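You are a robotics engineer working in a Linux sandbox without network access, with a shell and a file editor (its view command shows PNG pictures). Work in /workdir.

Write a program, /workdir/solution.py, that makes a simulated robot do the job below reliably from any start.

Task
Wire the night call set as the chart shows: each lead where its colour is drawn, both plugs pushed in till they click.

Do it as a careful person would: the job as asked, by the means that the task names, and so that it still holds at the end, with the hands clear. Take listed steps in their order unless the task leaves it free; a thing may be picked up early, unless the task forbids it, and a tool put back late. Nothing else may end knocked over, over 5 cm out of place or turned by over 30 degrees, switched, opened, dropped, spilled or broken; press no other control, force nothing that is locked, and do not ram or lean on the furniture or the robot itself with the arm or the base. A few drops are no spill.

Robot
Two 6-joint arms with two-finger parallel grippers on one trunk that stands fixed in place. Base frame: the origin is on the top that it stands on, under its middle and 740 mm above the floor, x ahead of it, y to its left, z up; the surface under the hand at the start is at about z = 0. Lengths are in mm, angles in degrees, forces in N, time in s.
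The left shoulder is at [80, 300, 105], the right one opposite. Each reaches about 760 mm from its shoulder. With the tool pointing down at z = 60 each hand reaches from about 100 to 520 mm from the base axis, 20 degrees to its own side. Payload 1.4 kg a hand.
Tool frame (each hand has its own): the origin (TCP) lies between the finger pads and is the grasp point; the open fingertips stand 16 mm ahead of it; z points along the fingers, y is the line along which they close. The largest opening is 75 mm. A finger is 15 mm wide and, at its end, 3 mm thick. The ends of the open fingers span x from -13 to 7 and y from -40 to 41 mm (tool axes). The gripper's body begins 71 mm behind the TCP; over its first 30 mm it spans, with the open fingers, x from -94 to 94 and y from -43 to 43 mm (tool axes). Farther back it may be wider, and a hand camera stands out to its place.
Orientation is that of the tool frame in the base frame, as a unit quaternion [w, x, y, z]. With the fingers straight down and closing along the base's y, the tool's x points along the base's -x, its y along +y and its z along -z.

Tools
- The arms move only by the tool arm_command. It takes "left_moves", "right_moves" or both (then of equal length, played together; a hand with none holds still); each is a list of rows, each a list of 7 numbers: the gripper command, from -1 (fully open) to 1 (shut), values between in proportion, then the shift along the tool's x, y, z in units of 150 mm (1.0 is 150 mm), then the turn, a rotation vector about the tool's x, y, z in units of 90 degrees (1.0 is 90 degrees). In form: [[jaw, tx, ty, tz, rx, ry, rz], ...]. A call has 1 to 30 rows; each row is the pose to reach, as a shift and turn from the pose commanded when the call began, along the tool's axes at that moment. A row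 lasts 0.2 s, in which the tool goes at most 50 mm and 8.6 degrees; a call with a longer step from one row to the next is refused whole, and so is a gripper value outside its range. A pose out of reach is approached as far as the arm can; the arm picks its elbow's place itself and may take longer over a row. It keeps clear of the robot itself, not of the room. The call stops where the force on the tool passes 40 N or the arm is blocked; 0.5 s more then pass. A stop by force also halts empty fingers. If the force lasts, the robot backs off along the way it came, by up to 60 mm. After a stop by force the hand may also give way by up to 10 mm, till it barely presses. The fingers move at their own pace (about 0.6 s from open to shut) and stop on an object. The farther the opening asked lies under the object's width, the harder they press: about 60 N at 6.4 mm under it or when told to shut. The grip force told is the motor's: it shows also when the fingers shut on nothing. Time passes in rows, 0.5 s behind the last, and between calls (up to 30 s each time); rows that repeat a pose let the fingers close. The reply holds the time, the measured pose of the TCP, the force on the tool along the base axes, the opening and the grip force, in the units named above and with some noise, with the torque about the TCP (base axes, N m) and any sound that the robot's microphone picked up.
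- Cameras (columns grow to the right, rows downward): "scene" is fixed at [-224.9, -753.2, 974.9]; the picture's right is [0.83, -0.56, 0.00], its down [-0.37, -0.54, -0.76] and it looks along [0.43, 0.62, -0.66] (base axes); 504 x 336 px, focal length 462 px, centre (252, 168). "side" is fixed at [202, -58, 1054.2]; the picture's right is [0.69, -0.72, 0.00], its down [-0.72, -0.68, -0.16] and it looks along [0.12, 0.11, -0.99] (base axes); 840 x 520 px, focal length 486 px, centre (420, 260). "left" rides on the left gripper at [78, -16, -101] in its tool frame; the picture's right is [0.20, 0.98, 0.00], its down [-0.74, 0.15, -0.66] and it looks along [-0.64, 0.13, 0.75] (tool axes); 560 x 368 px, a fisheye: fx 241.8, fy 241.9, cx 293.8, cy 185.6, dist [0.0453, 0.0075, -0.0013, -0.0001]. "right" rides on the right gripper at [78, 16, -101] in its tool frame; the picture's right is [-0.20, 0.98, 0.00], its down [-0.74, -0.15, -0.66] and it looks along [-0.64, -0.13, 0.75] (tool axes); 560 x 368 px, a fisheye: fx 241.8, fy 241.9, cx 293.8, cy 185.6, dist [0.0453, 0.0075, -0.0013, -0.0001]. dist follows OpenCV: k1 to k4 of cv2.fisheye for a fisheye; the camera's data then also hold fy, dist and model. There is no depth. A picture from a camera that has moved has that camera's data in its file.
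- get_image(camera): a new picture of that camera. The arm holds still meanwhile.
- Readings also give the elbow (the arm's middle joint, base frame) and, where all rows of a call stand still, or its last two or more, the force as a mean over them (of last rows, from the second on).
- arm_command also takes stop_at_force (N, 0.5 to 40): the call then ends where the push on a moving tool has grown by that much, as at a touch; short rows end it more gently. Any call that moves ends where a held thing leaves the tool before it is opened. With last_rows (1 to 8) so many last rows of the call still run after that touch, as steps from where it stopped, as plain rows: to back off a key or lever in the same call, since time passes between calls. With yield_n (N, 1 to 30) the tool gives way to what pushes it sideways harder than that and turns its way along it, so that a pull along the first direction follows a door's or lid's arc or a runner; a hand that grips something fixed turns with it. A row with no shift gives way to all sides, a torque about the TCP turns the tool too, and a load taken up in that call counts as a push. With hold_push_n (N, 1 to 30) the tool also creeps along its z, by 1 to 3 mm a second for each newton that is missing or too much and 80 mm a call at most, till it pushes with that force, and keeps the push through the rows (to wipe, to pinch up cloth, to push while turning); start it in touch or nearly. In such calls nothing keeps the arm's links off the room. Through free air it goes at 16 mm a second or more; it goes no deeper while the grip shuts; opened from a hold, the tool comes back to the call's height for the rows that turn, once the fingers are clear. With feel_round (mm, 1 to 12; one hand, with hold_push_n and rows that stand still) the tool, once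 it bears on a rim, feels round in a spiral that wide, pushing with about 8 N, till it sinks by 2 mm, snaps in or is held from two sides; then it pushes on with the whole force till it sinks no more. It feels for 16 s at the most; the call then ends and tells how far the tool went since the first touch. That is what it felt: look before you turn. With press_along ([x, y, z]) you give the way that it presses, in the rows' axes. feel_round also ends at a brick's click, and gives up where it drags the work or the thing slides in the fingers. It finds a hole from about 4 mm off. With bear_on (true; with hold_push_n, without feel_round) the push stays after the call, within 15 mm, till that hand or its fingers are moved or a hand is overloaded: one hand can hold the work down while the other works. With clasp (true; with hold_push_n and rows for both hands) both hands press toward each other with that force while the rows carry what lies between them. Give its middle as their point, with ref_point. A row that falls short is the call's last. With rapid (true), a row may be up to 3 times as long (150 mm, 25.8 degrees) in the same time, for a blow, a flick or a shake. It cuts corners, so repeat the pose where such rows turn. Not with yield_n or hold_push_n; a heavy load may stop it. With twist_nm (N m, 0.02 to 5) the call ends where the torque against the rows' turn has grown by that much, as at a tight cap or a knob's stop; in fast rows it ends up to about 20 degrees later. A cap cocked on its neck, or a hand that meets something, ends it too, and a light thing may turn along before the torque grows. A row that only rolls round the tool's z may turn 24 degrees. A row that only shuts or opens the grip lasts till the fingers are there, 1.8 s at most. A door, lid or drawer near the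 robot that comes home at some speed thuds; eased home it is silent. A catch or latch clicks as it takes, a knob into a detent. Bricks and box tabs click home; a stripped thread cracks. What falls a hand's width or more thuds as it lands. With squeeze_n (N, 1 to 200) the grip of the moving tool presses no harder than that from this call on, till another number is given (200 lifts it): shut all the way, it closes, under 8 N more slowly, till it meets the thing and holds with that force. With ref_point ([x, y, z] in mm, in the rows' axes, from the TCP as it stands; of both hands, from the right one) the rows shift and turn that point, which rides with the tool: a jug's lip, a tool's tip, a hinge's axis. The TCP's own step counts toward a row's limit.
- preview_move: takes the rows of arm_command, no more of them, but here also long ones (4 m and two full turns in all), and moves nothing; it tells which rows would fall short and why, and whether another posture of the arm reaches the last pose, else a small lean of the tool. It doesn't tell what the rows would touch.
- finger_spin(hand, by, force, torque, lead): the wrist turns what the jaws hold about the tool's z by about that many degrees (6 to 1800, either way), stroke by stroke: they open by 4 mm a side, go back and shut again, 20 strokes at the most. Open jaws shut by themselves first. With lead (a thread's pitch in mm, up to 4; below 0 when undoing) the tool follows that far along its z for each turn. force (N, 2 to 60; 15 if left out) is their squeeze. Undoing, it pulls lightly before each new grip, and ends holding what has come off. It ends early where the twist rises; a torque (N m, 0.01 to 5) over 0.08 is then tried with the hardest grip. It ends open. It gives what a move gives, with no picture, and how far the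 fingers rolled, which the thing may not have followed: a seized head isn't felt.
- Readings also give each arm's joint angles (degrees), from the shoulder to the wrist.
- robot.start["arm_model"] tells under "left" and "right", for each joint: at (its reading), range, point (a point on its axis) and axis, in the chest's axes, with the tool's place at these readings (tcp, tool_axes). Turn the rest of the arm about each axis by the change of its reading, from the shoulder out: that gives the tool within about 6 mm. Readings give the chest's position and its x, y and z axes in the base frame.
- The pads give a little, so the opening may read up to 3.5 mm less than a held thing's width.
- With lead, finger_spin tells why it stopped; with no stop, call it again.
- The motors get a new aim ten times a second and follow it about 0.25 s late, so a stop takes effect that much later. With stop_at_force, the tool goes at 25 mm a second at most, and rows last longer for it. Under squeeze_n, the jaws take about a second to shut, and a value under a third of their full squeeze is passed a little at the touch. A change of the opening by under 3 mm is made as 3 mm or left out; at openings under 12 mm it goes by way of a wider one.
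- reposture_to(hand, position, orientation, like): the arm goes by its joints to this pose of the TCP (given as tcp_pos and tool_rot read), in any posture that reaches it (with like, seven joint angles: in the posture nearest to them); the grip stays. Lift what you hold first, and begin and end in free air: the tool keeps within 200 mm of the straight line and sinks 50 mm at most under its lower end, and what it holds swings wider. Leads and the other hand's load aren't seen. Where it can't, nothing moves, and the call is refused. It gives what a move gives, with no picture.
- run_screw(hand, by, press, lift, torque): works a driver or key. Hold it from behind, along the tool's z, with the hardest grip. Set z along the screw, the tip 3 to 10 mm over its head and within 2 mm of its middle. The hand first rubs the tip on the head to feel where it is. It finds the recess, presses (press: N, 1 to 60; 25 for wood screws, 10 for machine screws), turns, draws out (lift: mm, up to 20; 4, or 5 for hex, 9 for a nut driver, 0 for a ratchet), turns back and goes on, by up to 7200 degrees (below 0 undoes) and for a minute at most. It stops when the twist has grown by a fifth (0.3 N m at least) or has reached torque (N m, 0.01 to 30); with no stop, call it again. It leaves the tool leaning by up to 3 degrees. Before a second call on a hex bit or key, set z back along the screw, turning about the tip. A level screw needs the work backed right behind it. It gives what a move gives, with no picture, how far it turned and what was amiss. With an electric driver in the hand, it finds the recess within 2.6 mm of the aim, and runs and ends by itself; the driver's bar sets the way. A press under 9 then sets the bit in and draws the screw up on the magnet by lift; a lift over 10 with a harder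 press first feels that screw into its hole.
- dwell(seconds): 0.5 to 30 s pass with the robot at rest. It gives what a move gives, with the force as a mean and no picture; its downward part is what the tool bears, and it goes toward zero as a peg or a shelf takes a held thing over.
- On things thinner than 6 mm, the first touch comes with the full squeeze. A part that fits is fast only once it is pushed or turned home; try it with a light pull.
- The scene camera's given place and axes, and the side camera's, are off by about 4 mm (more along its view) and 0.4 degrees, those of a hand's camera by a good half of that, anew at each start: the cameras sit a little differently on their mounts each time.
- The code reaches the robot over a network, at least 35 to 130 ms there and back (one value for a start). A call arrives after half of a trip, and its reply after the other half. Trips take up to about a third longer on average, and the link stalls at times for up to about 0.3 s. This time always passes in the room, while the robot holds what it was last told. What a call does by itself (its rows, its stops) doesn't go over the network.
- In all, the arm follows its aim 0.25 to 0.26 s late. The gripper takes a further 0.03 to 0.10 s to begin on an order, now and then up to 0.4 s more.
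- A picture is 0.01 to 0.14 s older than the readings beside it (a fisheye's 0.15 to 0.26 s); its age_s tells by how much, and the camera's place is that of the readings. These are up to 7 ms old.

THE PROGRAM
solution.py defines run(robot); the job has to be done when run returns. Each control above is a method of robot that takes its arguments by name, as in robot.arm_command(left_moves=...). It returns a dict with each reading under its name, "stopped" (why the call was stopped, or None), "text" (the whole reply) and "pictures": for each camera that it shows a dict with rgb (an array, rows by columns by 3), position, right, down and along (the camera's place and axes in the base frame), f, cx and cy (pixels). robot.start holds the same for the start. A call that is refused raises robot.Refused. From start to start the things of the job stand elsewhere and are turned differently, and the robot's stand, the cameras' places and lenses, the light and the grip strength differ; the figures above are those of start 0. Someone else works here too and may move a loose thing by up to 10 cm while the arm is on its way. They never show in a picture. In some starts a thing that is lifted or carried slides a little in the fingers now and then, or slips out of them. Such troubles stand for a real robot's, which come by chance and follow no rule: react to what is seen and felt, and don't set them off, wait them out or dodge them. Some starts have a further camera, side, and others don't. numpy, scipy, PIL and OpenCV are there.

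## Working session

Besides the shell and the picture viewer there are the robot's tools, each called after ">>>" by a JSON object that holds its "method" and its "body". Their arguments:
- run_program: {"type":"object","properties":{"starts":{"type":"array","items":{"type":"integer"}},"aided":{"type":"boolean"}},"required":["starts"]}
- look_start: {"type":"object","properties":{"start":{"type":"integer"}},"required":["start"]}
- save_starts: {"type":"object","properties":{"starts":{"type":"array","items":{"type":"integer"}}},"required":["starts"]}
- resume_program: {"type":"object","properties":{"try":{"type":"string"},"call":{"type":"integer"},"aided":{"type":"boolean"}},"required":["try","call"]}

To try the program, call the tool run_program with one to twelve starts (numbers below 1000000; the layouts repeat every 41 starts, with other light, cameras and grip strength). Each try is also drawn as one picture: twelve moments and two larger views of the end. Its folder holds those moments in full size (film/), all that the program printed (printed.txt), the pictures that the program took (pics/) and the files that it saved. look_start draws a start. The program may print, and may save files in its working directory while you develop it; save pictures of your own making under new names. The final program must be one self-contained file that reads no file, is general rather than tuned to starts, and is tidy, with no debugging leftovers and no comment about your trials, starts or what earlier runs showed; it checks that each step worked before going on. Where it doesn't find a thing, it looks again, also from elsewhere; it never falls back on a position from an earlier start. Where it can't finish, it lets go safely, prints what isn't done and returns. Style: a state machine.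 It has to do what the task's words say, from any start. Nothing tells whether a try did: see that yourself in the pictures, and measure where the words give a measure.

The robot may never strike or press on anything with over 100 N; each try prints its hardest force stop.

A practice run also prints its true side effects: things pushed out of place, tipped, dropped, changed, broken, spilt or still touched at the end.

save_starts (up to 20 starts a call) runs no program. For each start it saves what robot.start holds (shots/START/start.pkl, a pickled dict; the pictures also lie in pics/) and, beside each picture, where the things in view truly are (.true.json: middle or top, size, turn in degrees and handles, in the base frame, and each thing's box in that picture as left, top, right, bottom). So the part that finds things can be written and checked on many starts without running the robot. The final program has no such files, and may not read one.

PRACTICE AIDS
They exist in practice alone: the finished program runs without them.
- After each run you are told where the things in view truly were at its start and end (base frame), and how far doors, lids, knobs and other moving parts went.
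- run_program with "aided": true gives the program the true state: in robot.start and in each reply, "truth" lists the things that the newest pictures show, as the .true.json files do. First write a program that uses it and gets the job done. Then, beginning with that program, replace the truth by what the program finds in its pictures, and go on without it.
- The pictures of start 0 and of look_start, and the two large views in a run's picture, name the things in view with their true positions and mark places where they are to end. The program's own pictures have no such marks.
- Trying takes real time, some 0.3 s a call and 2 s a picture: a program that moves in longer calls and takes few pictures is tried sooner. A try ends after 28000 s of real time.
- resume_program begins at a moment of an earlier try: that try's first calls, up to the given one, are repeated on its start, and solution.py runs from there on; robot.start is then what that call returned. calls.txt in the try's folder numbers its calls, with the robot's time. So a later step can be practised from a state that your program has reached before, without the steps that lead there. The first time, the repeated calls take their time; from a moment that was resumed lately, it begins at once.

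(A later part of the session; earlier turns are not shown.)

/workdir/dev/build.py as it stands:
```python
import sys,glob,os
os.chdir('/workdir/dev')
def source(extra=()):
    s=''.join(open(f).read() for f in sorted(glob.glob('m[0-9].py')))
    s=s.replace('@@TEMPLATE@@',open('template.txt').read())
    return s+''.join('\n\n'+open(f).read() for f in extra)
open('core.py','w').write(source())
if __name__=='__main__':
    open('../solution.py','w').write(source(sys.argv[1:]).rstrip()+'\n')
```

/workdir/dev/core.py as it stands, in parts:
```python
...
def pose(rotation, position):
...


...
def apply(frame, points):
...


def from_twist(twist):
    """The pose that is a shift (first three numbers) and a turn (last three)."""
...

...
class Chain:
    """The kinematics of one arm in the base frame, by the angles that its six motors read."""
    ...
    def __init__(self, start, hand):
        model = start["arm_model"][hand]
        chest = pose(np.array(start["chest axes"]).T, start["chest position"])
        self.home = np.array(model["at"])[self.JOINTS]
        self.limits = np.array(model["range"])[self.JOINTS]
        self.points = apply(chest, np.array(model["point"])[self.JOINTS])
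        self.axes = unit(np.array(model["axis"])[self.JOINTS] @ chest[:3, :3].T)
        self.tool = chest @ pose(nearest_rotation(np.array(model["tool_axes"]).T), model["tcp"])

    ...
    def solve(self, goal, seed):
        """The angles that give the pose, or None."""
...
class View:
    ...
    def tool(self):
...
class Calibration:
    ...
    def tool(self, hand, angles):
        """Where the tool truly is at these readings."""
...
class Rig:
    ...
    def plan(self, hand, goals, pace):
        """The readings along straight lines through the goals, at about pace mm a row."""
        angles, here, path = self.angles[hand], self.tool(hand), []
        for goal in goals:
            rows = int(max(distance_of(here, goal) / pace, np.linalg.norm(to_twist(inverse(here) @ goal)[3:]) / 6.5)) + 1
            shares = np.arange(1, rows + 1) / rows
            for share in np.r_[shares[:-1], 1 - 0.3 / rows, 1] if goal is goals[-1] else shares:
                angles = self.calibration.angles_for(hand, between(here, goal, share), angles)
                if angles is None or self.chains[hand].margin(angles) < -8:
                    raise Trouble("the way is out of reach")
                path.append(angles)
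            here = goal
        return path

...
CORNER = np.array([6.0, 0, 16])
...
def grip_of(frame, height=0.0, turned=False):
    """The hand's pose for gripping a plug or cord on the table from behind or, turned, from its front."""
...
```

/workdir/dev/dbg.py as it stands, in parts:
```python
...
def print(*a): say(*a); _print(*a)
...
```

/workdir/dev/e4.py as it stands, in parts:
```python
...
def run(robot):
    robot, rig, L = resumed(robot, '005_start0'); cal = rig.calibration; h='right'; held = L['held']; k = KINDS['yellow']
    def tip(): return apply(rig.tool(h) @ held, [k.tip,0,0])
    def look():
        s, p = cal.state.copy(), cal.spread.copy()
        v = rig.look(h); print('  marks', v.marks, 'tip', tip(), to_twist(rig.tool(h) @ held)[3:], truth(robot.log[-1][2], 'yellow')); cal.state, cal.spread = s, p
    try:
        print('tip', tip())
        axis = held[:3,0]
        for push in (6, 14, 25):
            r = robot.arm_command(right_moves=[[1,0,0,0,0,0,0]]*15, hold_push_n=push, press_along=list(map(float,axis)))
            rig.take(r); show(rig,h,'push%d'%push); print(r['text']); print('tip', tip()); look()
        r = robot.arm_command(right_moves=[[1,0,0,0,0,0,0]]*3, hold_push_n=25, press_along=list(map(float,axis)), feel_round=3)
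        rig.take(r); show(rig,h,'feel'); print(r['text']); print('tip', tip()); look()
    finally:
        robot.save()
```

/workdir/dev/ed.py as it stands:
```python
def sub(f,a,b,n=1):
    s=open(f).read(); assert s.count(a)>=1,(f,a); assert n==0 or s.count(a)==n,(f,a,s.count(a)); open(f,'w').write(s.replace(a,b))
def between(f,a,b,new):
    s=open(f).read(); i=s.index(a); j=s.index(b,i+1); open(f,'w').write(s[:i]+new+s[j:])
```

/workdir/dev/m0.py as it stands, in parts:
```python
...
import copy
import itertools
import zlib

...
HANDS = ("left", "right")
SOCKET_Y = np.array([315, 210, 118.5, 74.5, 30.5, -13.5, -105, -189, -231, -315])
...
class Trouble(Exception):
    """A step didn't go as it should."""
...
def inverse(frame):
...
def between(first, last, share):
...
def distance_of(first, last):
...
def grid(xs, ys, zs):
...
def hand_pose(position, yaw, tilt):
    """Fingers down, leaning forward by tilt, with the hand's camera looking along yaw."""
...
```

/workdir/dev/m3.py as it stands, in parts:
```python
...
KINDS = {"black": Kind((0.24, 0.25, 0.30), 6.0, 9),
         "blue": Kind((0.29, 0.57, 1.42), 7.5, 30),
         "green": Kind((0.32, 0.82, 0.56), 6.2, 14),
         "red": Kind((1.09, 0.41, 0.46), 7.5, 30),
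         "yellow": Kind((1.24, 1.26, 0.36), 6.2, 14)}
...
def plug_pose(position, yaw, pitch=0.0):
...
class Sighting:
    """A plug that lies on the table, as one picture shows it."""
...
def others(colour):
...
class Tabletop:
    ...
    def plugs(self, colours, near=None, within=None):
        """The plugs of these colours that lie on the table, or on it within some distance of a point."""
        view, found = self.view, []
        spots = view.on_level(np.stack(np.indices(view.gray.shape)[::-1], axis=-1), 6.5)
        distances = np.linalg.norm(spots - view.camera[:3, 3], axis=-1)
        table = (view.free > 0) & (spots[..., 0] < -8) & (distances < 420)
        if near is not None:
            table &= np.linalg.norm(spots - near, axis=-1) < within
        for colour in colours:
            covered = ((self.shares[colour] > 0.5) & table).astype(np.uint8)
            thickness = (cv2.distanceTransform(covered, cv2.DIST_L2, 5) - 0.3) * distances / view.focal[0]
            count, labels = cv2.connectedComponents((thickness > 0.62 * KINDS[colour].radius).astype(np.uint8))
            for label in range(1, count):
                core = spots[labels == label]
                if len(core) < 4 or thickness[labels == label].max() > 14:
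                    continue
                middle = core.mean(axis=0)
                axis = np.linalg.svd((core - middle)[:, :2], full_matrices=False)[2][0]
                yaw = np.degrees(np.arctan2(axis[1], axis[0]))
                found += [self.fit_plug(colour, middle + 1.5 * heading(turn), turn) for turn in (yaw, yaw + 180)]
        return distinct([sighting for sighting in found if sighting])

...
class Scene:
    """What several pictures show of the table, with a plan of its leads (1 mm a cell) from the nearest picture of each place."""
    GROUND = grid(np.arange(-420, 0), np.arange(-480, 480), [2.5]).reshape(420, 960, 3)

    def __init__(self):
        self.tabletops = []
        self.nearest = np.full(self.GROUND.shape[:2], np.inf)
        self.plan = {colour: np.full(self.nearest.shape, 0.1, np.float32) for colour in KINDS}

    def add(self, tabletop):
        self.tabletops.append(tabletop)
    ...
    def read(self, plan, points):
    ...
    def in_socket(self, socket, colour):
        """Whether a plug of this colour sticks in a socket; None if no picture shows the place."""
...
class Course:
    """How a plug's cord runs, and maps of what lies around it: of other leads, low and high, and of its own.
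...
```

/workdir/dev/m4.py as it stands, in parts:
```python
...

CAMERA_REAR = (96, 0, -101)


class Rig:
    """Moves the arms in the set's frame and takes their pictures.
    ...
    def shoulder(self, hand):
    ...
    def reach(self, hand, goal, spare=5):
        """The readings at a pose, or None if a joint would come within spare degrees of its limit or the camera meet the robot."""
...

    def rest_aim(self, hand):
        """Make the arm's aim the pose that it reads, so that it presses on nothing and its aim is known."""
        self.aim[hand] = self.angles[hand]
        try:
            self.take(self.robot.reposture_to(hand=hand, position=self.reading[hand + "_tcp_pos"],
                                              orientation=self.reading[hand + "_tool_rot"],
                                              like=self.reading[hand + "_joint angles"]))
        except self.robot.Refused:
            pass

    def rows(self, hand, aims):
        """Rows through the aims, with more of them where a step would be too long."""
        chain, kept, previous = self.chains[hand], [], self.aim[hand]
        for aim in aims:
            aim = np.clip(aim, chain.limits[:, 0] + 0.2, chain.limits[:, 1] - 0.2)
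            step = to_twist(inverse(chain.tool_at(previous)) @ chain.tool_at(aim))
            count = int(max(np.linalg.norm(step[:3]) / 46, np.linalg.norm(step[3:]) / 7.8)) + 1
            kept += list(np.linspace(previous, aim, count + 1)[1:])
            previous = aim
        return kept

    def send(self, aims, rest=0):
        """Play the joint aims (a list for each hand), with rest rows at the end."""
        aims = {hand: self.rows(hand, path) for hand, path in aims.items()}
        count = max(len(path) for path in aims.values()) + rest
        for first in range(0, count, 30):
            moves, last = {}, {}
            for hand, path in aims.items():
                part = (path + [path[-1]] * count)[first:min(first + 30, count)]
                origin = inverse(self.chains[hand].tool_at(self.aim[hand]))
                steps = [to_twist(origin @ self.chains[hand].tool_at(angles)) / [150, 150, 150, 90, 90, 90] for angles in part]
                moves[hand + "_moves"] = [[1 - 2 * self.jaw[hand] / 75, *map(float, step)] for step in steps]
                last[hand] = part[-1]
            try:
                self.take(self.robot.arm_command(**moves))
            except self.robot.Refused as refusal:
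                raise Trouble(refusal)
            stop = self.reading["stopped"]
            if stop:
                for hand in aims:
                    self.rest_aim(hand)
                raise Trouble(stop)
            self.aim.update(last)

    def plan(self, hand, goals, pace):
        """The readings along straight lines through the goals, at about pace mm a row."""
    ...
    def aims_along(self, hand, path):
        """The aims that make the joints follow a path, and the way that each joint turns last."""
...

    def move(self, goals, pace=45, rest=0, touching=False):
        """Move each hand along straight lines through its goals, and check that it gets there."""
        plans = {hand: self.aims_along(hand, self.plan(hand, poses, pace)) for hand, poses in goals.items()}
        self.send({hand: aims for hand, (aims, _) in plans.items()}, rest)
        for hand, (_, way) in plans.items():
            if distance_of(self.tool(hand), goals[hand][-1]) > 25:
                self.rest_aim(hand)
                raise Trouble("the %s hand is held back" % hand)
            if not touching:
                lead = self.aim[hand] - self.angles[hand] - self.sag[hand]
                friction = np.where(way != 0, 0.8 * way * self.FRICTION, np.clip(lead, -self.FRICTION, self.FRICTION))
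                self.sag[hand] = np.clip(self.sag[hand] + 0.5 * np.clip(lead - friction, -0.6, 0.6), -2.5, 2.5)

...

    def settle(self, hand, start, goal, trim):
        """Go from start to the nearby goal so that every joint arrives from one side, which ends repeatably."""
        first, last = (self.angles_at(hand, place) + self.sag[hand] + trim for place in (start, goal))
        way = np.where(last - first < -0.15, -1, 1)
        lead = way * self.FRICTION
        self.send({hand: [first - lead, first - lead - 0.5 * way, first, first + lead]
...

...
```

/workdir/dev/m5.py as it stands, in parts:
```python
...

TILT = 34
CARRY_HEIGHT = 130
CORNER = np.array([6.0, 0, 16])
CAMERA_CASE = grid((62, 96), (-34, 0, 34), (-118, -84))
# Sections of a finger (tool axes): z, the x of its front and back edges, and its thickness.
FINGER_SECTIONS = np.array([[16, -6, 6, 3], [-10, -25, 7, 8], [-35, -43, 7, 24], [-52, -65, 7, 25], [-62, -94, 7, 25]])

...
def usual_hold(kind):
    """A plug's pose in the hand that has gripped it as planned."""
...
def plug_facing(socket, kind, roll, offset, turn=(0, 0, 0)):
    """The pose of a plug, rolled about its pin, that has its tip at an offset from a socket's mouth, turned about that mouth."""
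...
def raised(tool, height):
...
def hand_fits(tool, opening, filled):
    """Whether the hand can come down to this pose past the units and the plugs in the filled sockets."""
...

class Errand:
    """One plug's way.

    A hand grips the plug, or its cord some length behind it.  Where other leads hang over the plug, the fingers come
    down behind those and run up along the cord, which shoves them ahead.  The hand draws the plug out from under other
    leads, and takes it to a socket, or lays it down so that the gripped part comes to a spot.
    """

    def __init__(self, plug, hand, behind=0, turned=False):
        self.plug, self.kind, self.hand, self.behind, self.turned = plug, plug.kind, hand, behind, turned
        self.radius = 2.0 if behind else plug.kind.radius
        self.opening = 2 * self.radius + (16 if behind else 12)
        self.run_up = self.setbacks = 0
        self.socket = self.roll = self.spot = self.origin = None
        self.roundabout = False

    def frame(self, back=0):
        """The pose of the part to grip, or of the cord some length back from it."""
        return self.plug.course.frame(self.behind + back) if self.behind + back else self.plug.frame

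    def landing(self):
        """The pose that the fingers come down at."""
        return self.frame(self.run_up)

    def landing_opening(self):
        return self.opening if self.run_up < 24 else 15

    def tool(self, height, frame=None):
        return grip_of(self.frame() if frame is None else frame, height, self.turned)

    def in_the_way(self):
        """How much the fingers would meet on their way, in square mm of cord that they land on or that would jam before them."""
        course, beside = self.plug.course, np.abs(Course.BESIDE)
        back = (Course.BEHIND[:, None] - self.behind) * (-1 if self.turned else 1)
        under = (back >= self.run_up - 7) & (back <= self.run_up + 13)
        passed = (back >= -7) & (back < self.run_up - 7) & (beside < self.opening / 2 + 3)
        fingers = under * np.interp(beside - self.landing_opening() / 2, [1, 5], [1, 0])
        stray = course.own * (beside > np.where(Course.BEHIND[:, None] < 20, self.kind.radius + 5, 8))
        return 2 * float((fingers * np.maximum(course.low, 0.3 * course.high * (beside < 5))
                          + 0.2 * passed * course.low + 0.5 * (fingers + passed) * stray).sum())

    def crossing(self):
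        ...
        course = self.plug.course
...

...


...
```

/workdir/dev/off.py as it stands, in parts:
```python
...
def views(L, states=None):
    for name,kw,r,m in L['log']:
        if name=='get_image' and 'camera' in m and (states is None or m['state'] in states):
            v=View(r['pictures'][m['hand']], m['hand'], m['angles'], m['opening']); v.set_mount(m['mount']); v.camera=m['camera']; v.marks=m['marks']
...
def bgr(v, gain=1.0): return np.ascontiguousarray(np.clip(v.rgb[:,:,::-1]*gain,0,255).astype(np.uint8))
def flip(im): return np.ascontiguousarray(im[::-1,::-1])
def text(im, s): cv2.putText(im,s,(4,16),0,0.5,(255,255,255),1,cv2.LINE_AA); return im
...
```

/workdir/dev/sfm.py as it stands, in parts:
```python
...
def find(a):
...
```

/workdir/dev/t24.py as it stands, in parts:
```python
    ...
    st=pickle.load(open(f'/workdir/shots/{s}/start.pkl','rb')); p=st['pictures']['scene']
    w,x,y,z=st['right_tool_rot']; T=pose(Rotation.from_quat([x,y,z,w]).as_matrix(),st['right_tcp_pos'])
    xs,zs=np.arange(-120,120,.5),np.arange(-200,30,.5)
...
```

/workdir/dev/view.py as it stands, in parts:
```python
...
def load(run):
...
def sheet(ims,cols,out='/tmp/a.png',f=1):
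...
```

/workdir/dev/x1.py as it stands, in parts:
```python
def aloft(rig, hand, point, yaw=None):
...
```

```bash
cd /workdir/dev; python3 - <<'E'
from off import *
L=load('021_start8'); st=L['log'][0][2]; ch=Chain(st,'right'); print(ch.limits.T); print(st['arm_model']['right']['range'])
prev=None
for name,kw,r,m in L['log']:
    if m.get('n',0) in (389,392,394,397) :
        w,x,y,z=prev['right_tool_rot']; T=pose(Rotation.from_quat([x,y,z,w]).as_matrix(),prev['right_tcp_pos']); j=np.array(prev['right_joint angles'])[Chain.JOINTS]
        print(m['n'],j,ch.solve(T,j))
        for row in kw['right_moves'][:4]: print('    ',np.array(row[1:])*[150,150,150,90,90,90], ch.solve(T@from_twist(np.array(row[1:])*[150,150,150,90,90,90]),j))
        print(r['text'][:100].replace('\n',' '), r['stopped'])
    if name!='get_image': prev=r
import glob
for d in sorted(glob.glob('/workdir/runs/021_*')+glob.glob('/workdir/runs/022_*')):
    L=load(d.split('/')[-1]); out=[]
    for name,kw,r,m in L['log'][1:]:
        for l in r['text'].split('\n'):
            if 'out of reach' in l or 'itself' in l or 'clear' in l: out.append((m['n'],m['state'],l[:6]+l[l.find('(row'):][:95]))
    print(d,len(out)); 
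    for o in out[:4]: print('   ',o)
    del L
E
```

```text
[[-148.  -88.    2.  -88.    2. -118.]
 [ 173.  118.  175.   88.  178.  118.]]
[[-148.0, 173.0], [-88.0, 118.0], [0.0, 0.0], [2.0, 175.0], [-88.0, 88.0], [2.0, 178.0], [-118.0, 118.0]]
389 [ 79.1  49.5  47.2  70.1 123.6  63.3] [ 79.07  49.65  46.95  70.31 123.59  63.4 ]
     [-14.9   -3.66 -22.42   1.26   0.72  -0.98] [ 79.03  54.94  30.63  83.06 123.5   63.34]
     [-22.47 -24.62 -25.96   1.37   3.08  -0.12] [ 76.88  48.28  40.52  79.86 121.01  62.41]
     [-26.83 -47.74 -29.41   1.37   5.39   0.79] [ 74.73  41.85  49.91  76.94 118.53  61.47]
     [-37.06 -90.88 -35.18   2.1    9.55   2.56] [ 70.16  33.68  59.84  75.88 114.35  59.52]
clock: 480.0 left_tcp_pos: [282.8, 408.3, 167.9] left_tool_rot: [0.093, 0.037, 0.995, 0.003] left_ft None
392 [45.1 16.7 71.4 86.9 98.9 44.3] [45.11 16.84 71.28 86.96 98.91 44.37]
     [-3.73  1.84 -8.57 -0.11 -0.11  0.02] [45.11 18.17 67.39 89.38 98.91 44.38]
     [ -1.53 -35.24  -3.37  -0.11   0.63   0.01] [40.33 11.81 76.45 86.52 97.98 39.63]
     [  0.87 -72.33   1.73  -0.11   1.3    0.09] [34.83  6.4  83.67 84.52 97.07 34.26]
     [   3.36 -109.31    6.74   -0.12    2.01    0.16] [28.53  1.94 89.36 83.18 96.09 28.09]
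clock: 481.1 left_tcp_pos: [282.8, 408.3, 167.9] left_tool_rot: [0.093, 0.037, 0.995, 0.003] left_ft None
394 [45.1 16.7 71.3 87.4 98.9 44.3] [45.04 16.62 71.37 87.24 98.9  44.21]
     [-9.4  33.44 -7.05  0.17 -0.52 -0.12] [48.08 25.14 57.86 92.48 99.63 47.12]
     [-14.06  69.46 -12.9    0.24  -1.14  -0.23] [ 51.39  36.03  39.41 100.27 100.41  50.3 ]
     [-13.46 107.35 -17.6    0.21  -1.85  -0.33] None
     [ -7.21 146.29 -21.18   0.05  -2.64  -0.43] None
clock: 482.7 left_tcp_pos: [282.8, 408.4, 167.7] left_tool_rot: [0.093, 0.037, 0.995, 0.002] left_ft None
397 [45.3 16.8 69.9 87.7 98.9 44.3] [45.19 16.81 69.8  87.66 98.91 44.27]
     [ -4.7    0.93 -17.15  -0.51  -0.54  -0.08] [45.22 18.21 63.66 91.65 98.92 44.12]
     [ -4.44 -38.92 -10.16  -0.15   0.22  -0.19] [39.88 11.76 73.3  88.48 98.09 38.76]
     [ -1.76 -76.18  -3.78   0.01   1.01  -0.14] [34.3   6.37 80.93 86.25 97.11 33.31]
     [   1.01 -113.31    2.49    0.15    1.85   -0.1 ] [27.94  2.   86.93 84.69 96.11 27.08]
clock: 483.9 left_tcp_pos: [282.8, 408.4, 167.7] left_tool_rot: [0.093, 0.037, 0.995, 0.002] left_ft None
/workdir/runs/021_start13 0
/workdir/runs/021_start16 0
/workdir/runs/021_start17 0
/workdir/runs/021_start2 0
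/workdir/runs/021_start5 0
/workdir/runs/021_start8 9
    (385, 'reach_down', "right (row 2: the arm would meet the robot's body; short by 3.0 mm and 0.0 degrees)")
    (392, 'survey', 'right (row 1: joint 4 at its end (1 is at the shoulder); short by 7.0 mm and 0.0 degrees)')
    (394, 'survey', 'right (row 1: joint 4 at its end (1 is at the shoulder); short by 29.0 mm and 0.0 degrees)')
    (397, 'survey', 'right (row 1: joint 4 at its end (1 is at the shoulder); short by 16.0 mm and 0.0 degrees)')
/workdir/runs/022_start0 0
/workdir/runs/022_start13 0
/workdir/runs/022_start16 0
```

```bash
cd /workdir/dev; python3 - <<'E'
from off import *
ims=[]
for run in ('021_start17','021_start8'):
    L=load(run); log=L['log']
    for v,m,r in views(L,['reach_down']):
        miss=apply(v.tool(),CORNER)-apply(grip_of(m['plug']),CORNER); ok=not(miss[2]>4 or np.linalg.norm(miss)>8)
        print(run,m['n'],m['hand'],m['colour'],m['plug'][:2,3],'marks',v.marks,'miss',miss,'' if ok else 'OFF')
        if not ok: ims.append(text(flip(bgr(v,1.15))[:300,100:460].copy(),run[4:]+' #%d'%m['n']))
    del L
sheet(ims[:10],5)
E
```

```text
021_start17 28 left blue [-170.52  -92.16] marks 22 miss [-1.04 -0.29  1.47] 
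021_start17 76 left blue [-189.35 -110.29] marks 15 miss [0.32 1.08 1.05] 
021_start17 122 right yellow [-116.6 -289.7] marks 8 miss [-1.39 -0.21  0.8 ] 
021_start17 164 right yellow [ -71.29 -225.9 ] marks 13 miss [ 0.35 -0.37  0.57] 
021_start17 206 left black [-61.06 -57.67] marks 26 miss [-2.64 -0.19  0.95] 
021_start17 251 left black [-116.04   29.38] marks 8 miss [-1.47 -0.76  0.75] 
021_start17 293 right red [-117.66   78.09] marks 27 miss [-1.06  0.22  1.07] 
021_start17 347 right red [-177.27   82.03] marks 14 miss [-0.64  0.32  1.42] 
021_start17 396 left green [-169.24  225.69] marks 14 miss [-1.4  -0.26  0.36] 
021_start17 428 left green [-163.13  140.08] marks 11 miss [-5.86  5.62  0.22] OFF
021_start17 450 left green [-163.06  140.07] marks 10 miss [-5.85  5.07  0.17] 
021_start17 497 right green [-129.99  106.43] marks 8 miss [-0.17  1.93  1.03] 
021_start17 527 right green [-159.18  102.94] marks 7 miss [-0.91 -0.92  0.79] 
021_start17 559 right green [-128.41   -3.59] marks 6 miss [ -9.17 -16.43   0.81] OFF
021_start17 581 right green [-128.42   -3.05] marks 6 miss [ -6.67 -11.65   0.75] OFF
021_start17 603 right green [-128.32   -2.38] marks 6 miss [-11.42 -20.3    0.52] OFF
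021_start17 623 right green [-128.31   -2.61] marks 8 miss [1.86 2.7  4.93] OFF
021_start17 645 right green [-130.55   -0.6 ] marks 6 miss [ -7.74 -14.75   0.8 ] OFF
021_start17 665 right green [-170.56  -89.23] marks 8 miss [-0.72 -1.79  0.86] 
021_start17 696 right green [ -75.95 -123.1 ] marks 7 miss [ 0.17 -0.27  0.56] 
021_start8 22 left blue [-167.77  -67.79] marks 21 miss [0.2  0.55 2.93] 
021_start8 78 left blue [-155.34  -52.83] marks 9 miss [-2.56  0.86  1.9 ] 
021_start8 125 right yellow [ -59.37 -191.3 ] marks 18 miss [-0.32 -1.89  0.9 ] 
021_start8 168 right yellow [ -73.25 -127.16] marks 7 miss [-0.81 -2.54  1.05] 
021_start8 218 left red [-91.71 108.96] marks 19 miss [ 3.08 -0.6   4.12] OFF
021_start8 240 left red [-89.22 102.48] marks 19 miss [-15.92  -0.21   0.81] OFF
021_start8 260 left green [-62.03 319.34] marks 9 miss [-0.8   1.17  0.69] 
021_start8 309 right green [-146.31   72.89] marks 12 miss [-1.81 -0.47  1.72] 
021_start8 338 right green [-110.27   72.67] marks 5 miss [-1.08 -0.67  1.03] 
021_start8 386 right red [-195.06   93.83] marks 22 miss [-3.64 -2.29  7.6 ] OFF
021_start8 434 left red [-89.1  103.47] marks 19 miss [ 2.16 -2.69  2.94] 
021_start8 486 right red [-169.19   10.97] marks 6 miss [0.64 0.38 4.29] OFF
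021_start8 506 right red [-206.83  -41.02] marks 9 miss [-0.79  0.22  1.45] 
021_start8 539 right red [-171.43 -114.06] marks 8 miss [-2.1  -8.91  1.24] OFF
021_start8 579 right red [-171.8  -112.63] marks 6 miss [ -9.82 -17.1    1.35] OFF
021_start8 601 right red [-171.83 -112.06] marks 7 miss [-10.5  -24.9    1.42] OFF
```

View /tmp/a.png

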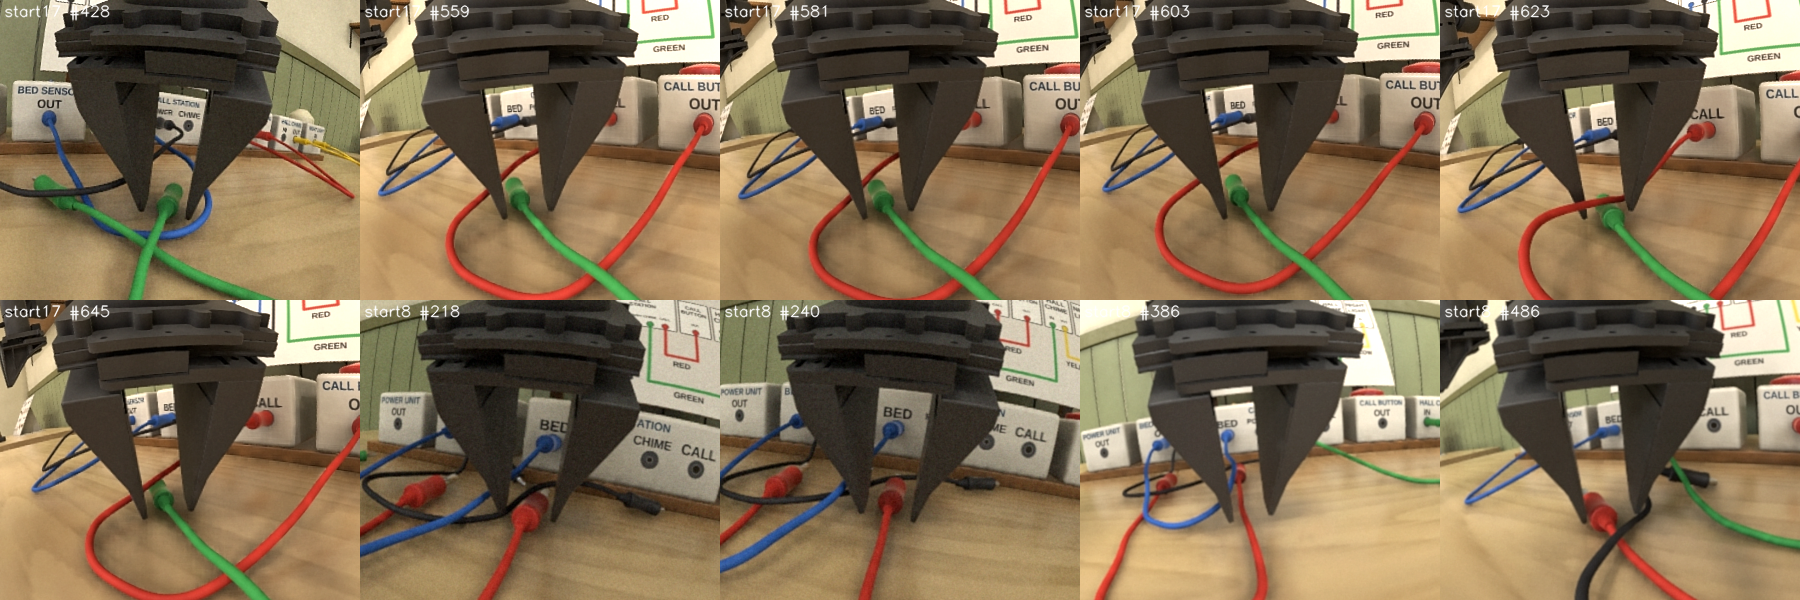

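```bash
cd /workdir/dev; python3 - <<'E'
from ed import *
# ---- Rig
sub('m4.py','''    def rest_aim(self, hand):''','''    def aloft(self, hand, point, yaw):
        """A pose at a point in the air, or as near as the arm gets.  With height the hand turns from yaw into the arm's line."""
        outward = (point - self.shoulder(hand)) * [1, 1, 0]
        radius = np.linalg.norm(outward)
        yaw = np.interp(point[2], [60, 240], [yaw, np.degrees(np.arctan2(outward[1], outward[0]))])
        for distance in np.arange(max(radius, 220), 200, -20):
            for tilt in range(TILT, 110, 4):
                tool = hand_pose(point + outward * (distance / radius - 1), yaw, tilt)
                if self.reach(hand, tool, 12) is not None:
                    return tool
        raise Trouble("the way is out of reach")

    def through_air(self, hand, points, yaw):
        """Poses along straight lines from the first point through the others."""
        return [self.aloft(hand, point, yaw) for first, last in zip(points, points[1:])
                for point in np.linspace(first, last, 2 + int(np.linalg.norm(last - first) / 125))[1:]]

    def rest_aim(self, hand):''')
sub('m4.py','chain.limits[:, 0] + 0.2, chain.limits[:, 1] - 0.2','chain.limits[:, 0] + 1.5, chain.limits[:, 1] - 1.5')
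sub('m4.py','''            stop = self.reading["stopped"]
''','''            stop = self.reading["stopped"] or next((line for line in self.reading["text"].splitlines() if "out of reach" in line), None)
''')
between('m4.py','    def move(self, goals','    def settle(','''    def move(self, goals, pace=45, rest=0, learn=True):
        """Move each hand along straight lines through its goals.  Only from a hand that touches nothing is the sag learnt."""
        plans = {hand: self.aims_along(hand, self.plan(hand, poses, pace)) for hand, poses in goals.items()}
        self.send({hand: aims for hand, (aims, _) in plans.items()}, rest)
        for hand, (_, way) in plans.items():
            self.check_arrival(hand, goals[hand][-1])
            if learn:
                lead = self.aim[hand] - self.angles[hand] - self.sag[hand]
                friction = np.where(way != 0, 0.8 * way * self.FRICTION, np.clip(lead, -self.FRICTION, self.FRICTION))
                self.sag[hand] = np.clip(self.sag[hand] + 0.5 * np.clip(lead - friction, -0.6, 0.6), -2.5, 2.5)

    def check_arrival(self, hand, goal):
        if distance_of(self.tool(hand), goal) > 25 + goal[2, 3] / 25:
            self.rest_aim(hand)
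            raise Trouble("the %s hand is held back" % hand)

    def haul(self, hand, goals, pace=30):
        """Move in short stretches, so that a cord that snags is noticed before it pulls hard."""
        for first, last in zip([self.tool(hand)] + goals, goals):
            for share in np.linspace(0, 1, 1 + int(np.ceil((distance_of(first, last) - 1) / 110)))[1:]:
                self.move({hand: [between(first, last, share)]}, pace, learn=60 < last[2, 3] < 150)

    def glide(self, hand, goals, pace=42):
        """Move so that a hanging lead doesn't begin to swing: each change of speed is spread over the six rows that a swing lasts."""
        path = self.plan(hand, goals, pace)
        path = [self.angles[hand]] * 5 + path + path[-1:] * 4
        self.send({hand: self.aims_along(hand, [np.mean(path[row:row + 6], axis=0) for row in range(len(path) - 4)])[0]})
        self.check_arrival(hand, goals[-1])

''')
sub('m4.py','CAMERA_REAR = (96, 0, -101)\n','CAMERA_REAR = (96, 0, -101)\nTILT = 34\n')
# ---- Scene
sub('m3.py','grid(np.arange(-420, 0), np.arange(-480, 480), [2.5]).reshape(420, 960, 3)','grid(np.arange(-420, 0), np.arange(-690, 690), [2.5]).reshape(420, 1380, 3)')
sub('m3.py','table = (view.free > 0) & (spots[..., 0] < -8) & (distances < 420)','table = (view.free > 0) & (spots[..., 0] < -8) & (np.abs(spots[..., 1]) < 690) & (distances < 420)')
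# ---- planning
sub('m5.py','TILT = 34\nCARRY_HEIGHT = 130\n','''CARRY_HEIGHT = 130
# How high the fingers are when a lead that hangs from them touches the table, and when it is carried over the others.
HANGING_HEIGHT, FLIGHT_HEIGHT = 440, 515
LEGS_APART = 68
''')
s=open('m5.py').read(); s=s[:s.index('class Errand:')]
s+='''class Errand:
    """One plug's way.

    A hand grips the plug, or its cord some length behind it, and takes it to a socket or lays it down on a spot.
    If the lead's other end is free, the whole lead is lifted off the table, and that end is set down first.
    """

    def __init__(self, plug, hand, behind=0, turned=False):
        self.plug, self.kind, self.hand, self.behind, self.turned = plug, plug.kind, hand, behind, turned
        self.radius = 2.0 if behind else plug.kind.radius
        self.opening = 2 * self.radius + (16 if behind else 12)
        self.socket = self.roll = self.spot = self.other_spot = self.origin = None
        self.setbacks = 0

    def frame(self, back=0):
        """The pose of the part to grip, or of the cord some length back from it."""
        return self.plug.course.frame(self.behind + back) if self.behind + back else self.plug.frame

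    def tool(self, height, frame=None):
        return grip_of(self.frame() if frame is None else frame, height, self.turned)

    def gripped_part(self, spot):
        """The pose of the gripped part when the plug lies on a spot."""
        return spot @ plug_pose([-self.behind, 0, 0], 0)

    def in_the_way(self):
        """How many square mm of cord the fingers would land on or catch."""
        course, beside = self.plug.course, np.abs(Course.BESIDE)
        back = (Course.BEHIND[:, None] - self.behind) * (-1 if self.turned else 1)
        fingers = ((back >= -7) & (back <= 13)) * np.interp(beside - self.opening / 2, [1, 5], [1, 0])
        stray = course.own * (beside > np.where(Course.BEHIND[:, None] < 20, self.kind.radius + 5, 8))
        return 2 * float((fingers * (np.maximum(course.low, 0.3 * course.high) + 0.5 * stray)).sum())


def above(frame, height, ahead=0, beside=0):
    """A point at some height over the table, ahead of and beside something that lies there."""
    return np.r_[apply(frame, [ahead, beside, 0])[:2], height]


def count_near(marks, places, within):
    """How many of the marks lie near each of the places."""
    return sum(np.linalg.norm((places - mark)[..., :2], axis=-1) < within for mark in marks)


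def cheapest(costs, choices, further_cost):
    """The least cost and its choice.  The further cost, which is slow to tell, is asked only of choices that can still win."""
    least, best = np.inf, None
    for index in np.argsort(costs):
        if costs[index] >= least:
            break
        cost = costs[index] + further_cost(choices[index])
        if cost < least:
            least, best = cost, choices[index]
    return least, best


class Planner:
    """Chooses what to do next with the plugs that lie on the table.

    The leads are wired one at a time from left to right, an inner one before the one around it.  Leads that lie on the
    next one, or where it is to hang, are laid aside first, so that none gets caught in another.  The places where a
    grip has failed or a plug was laid before are shunned.
    """
    AROUND = grid(np.arange(-200, 61, 3), np.arange(-60, 61, 3), [0])
    NEED_OF_ROOM = np.maximum(np.exp(-(AROUND ** 2).sum(axis=1) / 35 ** 2), 0.1 * (AROUND[:, 0] < 0) * (np.abs(AROUND[:, 1]) < 30))

    def __init__(self, job):
        self.rig, self.wiring, self.filled, self.scene, self.plugs = job.rig, job.wiring, job.filled, job.scene, job.plugs
        self.failed, self.laid = job.failed, job.laid
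        self.order = sorted(KINDS, key=lambda colour: self.sockets(colour)[-1])
        self.first_plugs = functools.lru_cache(None)(self.first_plugs)
        self.takers = functools.lru_cache(None)(self.takers)

    # ------------------------------------------------------------ the leads

    def sockets(self, colour, filled=None):
        return [socket for socket, wanted in enumerate(self.wiring) if wanted == colour and filled in (None, socket in self.filled)]

    def free(self, colour):
        return not self.sockets(colour, True)

    def mate(self, plug):
        """The lead's other plug, or the plug itself if no other is seen."""
        return next((other for other in self.plugs if other.colour == plug.colour and other is not plug), plug)

    def side(self, plug):
        """1 for the plug on the left leg of its lead's bend, -1 for the one on the right."""
        beyond = self.mate(plug).course.frame(110 if self.mate(plug) is not plug else 200)
        return 1 if (inverse(plug.course.frame(110)) @ beyond)[1, 3] < 0 else -1

    def lying_on(self, colour):
        """The free leads that lie on this one."""
        return {other for plug in self.plugs if plug.colour == colour
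                for other, places in plug.course.under.items() if len(places) > 1 and self.free(other)}

    def intrusion(self, colour, points):
        """How far a row of points reaches into the room that a lead needs before its sockets."""
        ys = SOCKET_Y[self.sockets(colour)]
        return np.minimum(points[..., 0] + 235, np.ptp(ys) / 2 + 30 - np.abs(points[..., 1] - ys.mean())).max(axis=-1)

    # ------------------------------------------------------------ what the hands can do

    def can_grip(self, hand, tool, spare=8):
        return all(self.rig.reach(hand, raised(tool, z), spare) is not None for z in (0, 95)) and hand_fits(tool, 28, self.filled)

    def can_surely_grip(self, hand, spot):
        """Whether a hand can grip a plug that has been put on a spot and has come to lie a little off it."""
        return all(self.can_grip(hand, grip_of(spot @ plug_pose([-30, 0, 0], turn))) for turn in (-20, 20))

    def can_set_down(self, hand, spot):
        return np.linalg.norm((above(spot, 0, 35) - self.rig.shoulder(hand))[:2]) < 590

    def roll_at(self, hand, socket, held=None):
        """How the hand is rolled at a socket, or None if it can't serve it.

        Leaning toward its own side, a hand reaches farther across and shares the push among its wrist's joints.
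        """
        kind = KINDS[self.wiring[socket]]
        for roll in np.array([38, 30, 20, 10]) * (-1 if hand == "left" else 1):
            home = plug_facing(socket, kind, roll, [kind.pin, 0, 0]) @ inverse(usual_hold(kind) if held is None else held)
            if (hand_fits(home, 2 * kind.radius + 12, self.filled) and self.rig.reach(hand, home, 26) is not None
                    and self.rig.reach(hand, raised(home, CARRY_HEIGHT), 12) is not None):
                return roll
        return None

    def takers(self, socket):
        """The hands that can serve a socket, each with its roll."""
        rolls = {hand: self.roll_at(hand, socket) for hand in HANDS}
        return {hand: roll for hand, roll in rolls.items() if roll}

    def grip_cost(self, errand):
        place, colour = errand.frame()[:3, 3], errand.plug.colour
        threaded = any(np.any(places > errand.behind) for other, places in errand.plug.course.under.items() if not self.free(other))
        return (errand.in_the_way() + 12 * count_near(self.failed[colour], place, 12) + 8 * count_near(self.failed[colour], place, 40)
                + 3 * (not self.can_grip(errand.hand, errand.tool(0), 22)) + 15 * threaded)

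    # ------------------------------------------------------------ where to put things

    def clutter(self, colour, spots):
        """What speaks against putting a plug of this colour on each of the spots."""
        cords = self.scene.cords(np.array([apply(spot, self.AROUND) for spot in spots]), others(colour))
        return cords @ self.NEED_OF_ROOM + 6 * count_near(self.laid[colour], np.array(spots)[:, :3, 3], 45)

    def spot_before(self, socket, possible, yaws=(0,)):
        """The cost and pose of the best spot from which to take a plug to a socket when its other end is in."""
        y, colour = SOCKET_Y[socket], self.wiring[socket]
        other_y = SOCKET_Y[self.sockets(colour)].sum() - y
        places = grid([-85, -110, -145, -185, -225], y + np.arange(-240, 241, 15), [0])
        costs = (self.clutter(colour, [plug_pose(place, 0) for place in places]) + np.linalg.norm(places - [-110, y, 0], axis=1) / 20
                 + np.interp(np.linalg.norm(places - [-50, other_y, 0], axis=1), [280, 340], [0, 40])
                 + np.interp((places[:, 1] - other_y) * np.sign(y - other_y), [0, 80], [30, 0]))

        def further_cost(spot):
            if not possible(spot):
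                return np.inf
            return 25 * (not any(self.can_surely_grip(hand, spot) for hand in self.takers(socket)))

        return cheapest([cost + abs(yaw) / 8 for cost in costs for yaw in yaws],
                        [plug_pose(place, yaw) for place in places for yaw in yaws], further_cost)

    def first_plugs(self, colour):
        """For each hand and side of a free lead that it can begin with: the cost, the socket and the spot for the other end."""
        found = {}
        for side, (socket, other) in zip((1, -1), itertools.permutations(self.sockets(colour))):
            for hand in self.takers(socket):
                cost, spot = self.spot_before(other, lambda spot: self.can_set_down(hand, spot))
                if spot is not None and abs(spot[1, 3] - SOCKET_Y[other]) < 130:
                    found[hand, side] = cost, socket, spot
        return found

    def lay_aside(self, errand):
        """Give an errand the best place for its whole lead: clear of other leads and of the room for those that come first."""
        colour, side = errand.plug.colour, self.side(errand.plug)
        lanes = [plug_pose(place, np.interp(place[1], [-590, -350, 350, 590], [-25, 0, 0, 25]))
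                 for place in grid([-90, -120], np.arange(-585, 586, 15), [0])]
        ends = [{end: lane @ plug_pose([0, end * LEGS_APART / 2, 0], 0) for end in (1, -1)} for lane in lanes]
        outlines = np.array([apply(lane, grid(np.arange(-200, 41, 20), [-LEGS_APART / 2, LEGS_APART / 2], [0])) for lane in lanes])
        costs = sum(self.clutter(colour, [spots[end] for spots in ends]) for end in (1, -1)) / 2
        costs += np.array([abs(lane[1, 3] - SOCKET_Y[self.sockets(colour)].mean()) / 100 for lane in lanes])
        for earlier in self.order[:self.order.index(colour)]:
            costs += np.interp(self.intrusion(earlier, outlines), [-50, 0, 60], [0, 25, 50])

        def held_spot(spots):
            return spots[side] @ plug_pose([0, 0, 0], 180 * errand.turned)

        def further_cost(spots):
            if not (self.can_set_down(errand.hand, spots[-side])
                    and self.can_grip(errand.hand, errand.tool(0, errand.gripped_part(held_spot(spots))))):
                return np.inf
            return 25 * (not any(self.can_surely_grip(hand, spots[end]) for hand, end in self.first_plugs(colour)))

        cost, spots = cheapest(costs, ends, further_cost)
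        if spots:
            errand.spot, errand.other_spot = held_spot(spots), spots[-side]
        return cost

    def lay_handy(self, errand, socket):
        """Give an errand the best spot from which its plug can be taken to a socket."""
        yaws = np.sign(errand.plug.yaw) * np.array([0, 35, 60, 80]) if errand.turned else [0]
        cost, errand.spot = self.spot_before(
            socket, lambda spot: self.can_grip(errand.hand, errand.tool(0, errand.gripped_part(spot))), yaws)
        return cost

    # ------------------------------------------------------------ the choice

    def grips(self, plug):
        """The ways to take hold of a plug or its cord, each with its cost."""
        errands = [Errand(plug, hand, behind, turned) for hand in HANDS for turned in (False, True)
                   for behind in [0, *np.intersect1d(plug.course.lying, np.arange(34, 150, 8))]]
        return [(self.grip_cost(errand) + 8 * bool(errand.behind) + errand.behind / 12 + 12 * errand.turned, errand)
                for errand in errands if self.can_grip(errand.hand, errand.tool(0))]

    def complete(self, way):
        """Give an errand its socket or its spot, and tell what that costs."""
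        errand, wire = way
        colour, hand = errand.plug.colour, errand.hand
        if not wire:
            return self.lay_aside(errand) if self.free(colour) else self.lay_handy(errand, self.sockets(colour, False)[0])
        if self.free(colour):
            cost, errand.socket, errand.other_spot = self.first_plugs(colour).get((hand, self.side(errand.plug)), (np.inf, None, None))
        else:
            cost, errand.socket = 0, self.sockets(colour, False)[0]
        if errand.socket is None or hand not in self.takers(errand.socket):
            return np.inf
        errand.roll = self.takers(errand.socket)[hand]
        return cost + abs(SOCKET_Y[errand.socket] - self.rig.shoulder(hand)[1]) / 200

    def choose(self):
        target = min((plug.colour for plug in self.plugs), key=lambda colour: (self.free(colour), self.order.index(colour)), default=None)
        intruders = {plug.colour for plug in self.plugs if plug.colour != target and self.free(plug.colour) and self.free(target)
                     and self.intrusion(target, plug.course.points[Course.KNOTS >= -32]) > 0}
        to_clear = set(intruders)
        for _ in KINDS:
            to_clear = to_clear.union(*map(self.lying_on, to_clear or {target}))
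        costs, ways = [], []
        for plug in self.plugs:
            burden = 40 * bool(self.lying_on(plug.colour))
            wiring = 80 * bool(intruders) if plug.colour == target else 200
            laying = 25 + wiring if plug.colour == target or plug.colour not in to_clear else 0
            for cost, errand in self.grips(plug):
                costs.append(cost + burden + laying + 5 * len(self.laid[plug.colour]))
                ways.append((errand, False))
                if not errand.behind and not errand.turned:
                    costs.append(cost + burden + wiring)
                    ways.append((copy.copy(errand), True))
        _, way = cheapest(costs, ways, self.complete)
        return way and way[0]

    def reseating(self):
        """The errand for a plug that sticks in its socket without having clicked, if there is one."""
        for socket, colour in enumerate(self.wiring):
            lying = sum(plug.colour == colour for plug in self.plugs)
            if socket not in self.filled and lying < len(self.sockets(colour, False)) and self.scene.in_socket(socket, colour):
                for hand in sorted(self.takers(socket), key=lambda hand: abs(SOCKET_Y[socket] - self.rig.shoulder(hand)[1])):
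                    roll = self.takers(socket)[hand]
                    frame = plug_facing(socket, KINDS[colour], roll, [0.7 * KINDS[colour].pin, 0, 0])
                    errand = Errand(Sighting(colour, frame), hand)
                    errand.socket, errand.roll = socket, roll
                    return errand
        return None


'''
open('m5.py','w').write(s)
sub('m0.py','import itertools\n','import functools\nimport itertools\n')
E
python3 - <<'E'
from off import *
import pickle
st=pickle.load(open('/workdir/shots/0/start.pkl','rb'))
class R: start=st
rig=Rig(R); rig.calibration.state[:6]=0
for z in (130,190,280,360,440,480,515):
    out=[]
    for r in (220,300,400,500,560,600,640,700):
        t=rig.aloft('left',np.array([60.+r,300,z]),0); out.append('%d:%d/%d'%(r,t[0,3]-60,np.degrees(np.arccos(-t[2,2]))))
    print(z,out)
E
```

```text
130 ['220:220/34', '300:300/34', '400:400/34', '500:500/34', '560:560/34', '600:600/42', '640:640/50', '700:700/65']
190 ['220:220/34', '300:300/34', '400:400/34', '500:500/34', '560:560/42', '600:600/50', '640:640/58', '700:700/70']
280 ['220:220/37', '300:300/34', '400:400/37', '500:500/45', '560:560/53', '600:600/61', '640:640/70', '700:700/82']
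360 ['220:220/53', '300:300/50', '400:400/50', '500:500/58', '560:560/70', '600:600/74', '640:640/82', '700:700/98']
440 ['220:220/70', '300:300/65', '400:400/65', '500:500/74', '560:560/82', '600:600/89', '640:640/98', '700:660/102']
480 ['220:220/74', '300:300/70', '400:400/74', '500:500/82', '560:560/89', '600:600/98', '640:640/106', '700:640/106']
515 ['220:220/82', '300:300/78', '400:400/82', '500:500/89', '560:560/98', '600:600/106', '640:600/106', '700:600/106']
```

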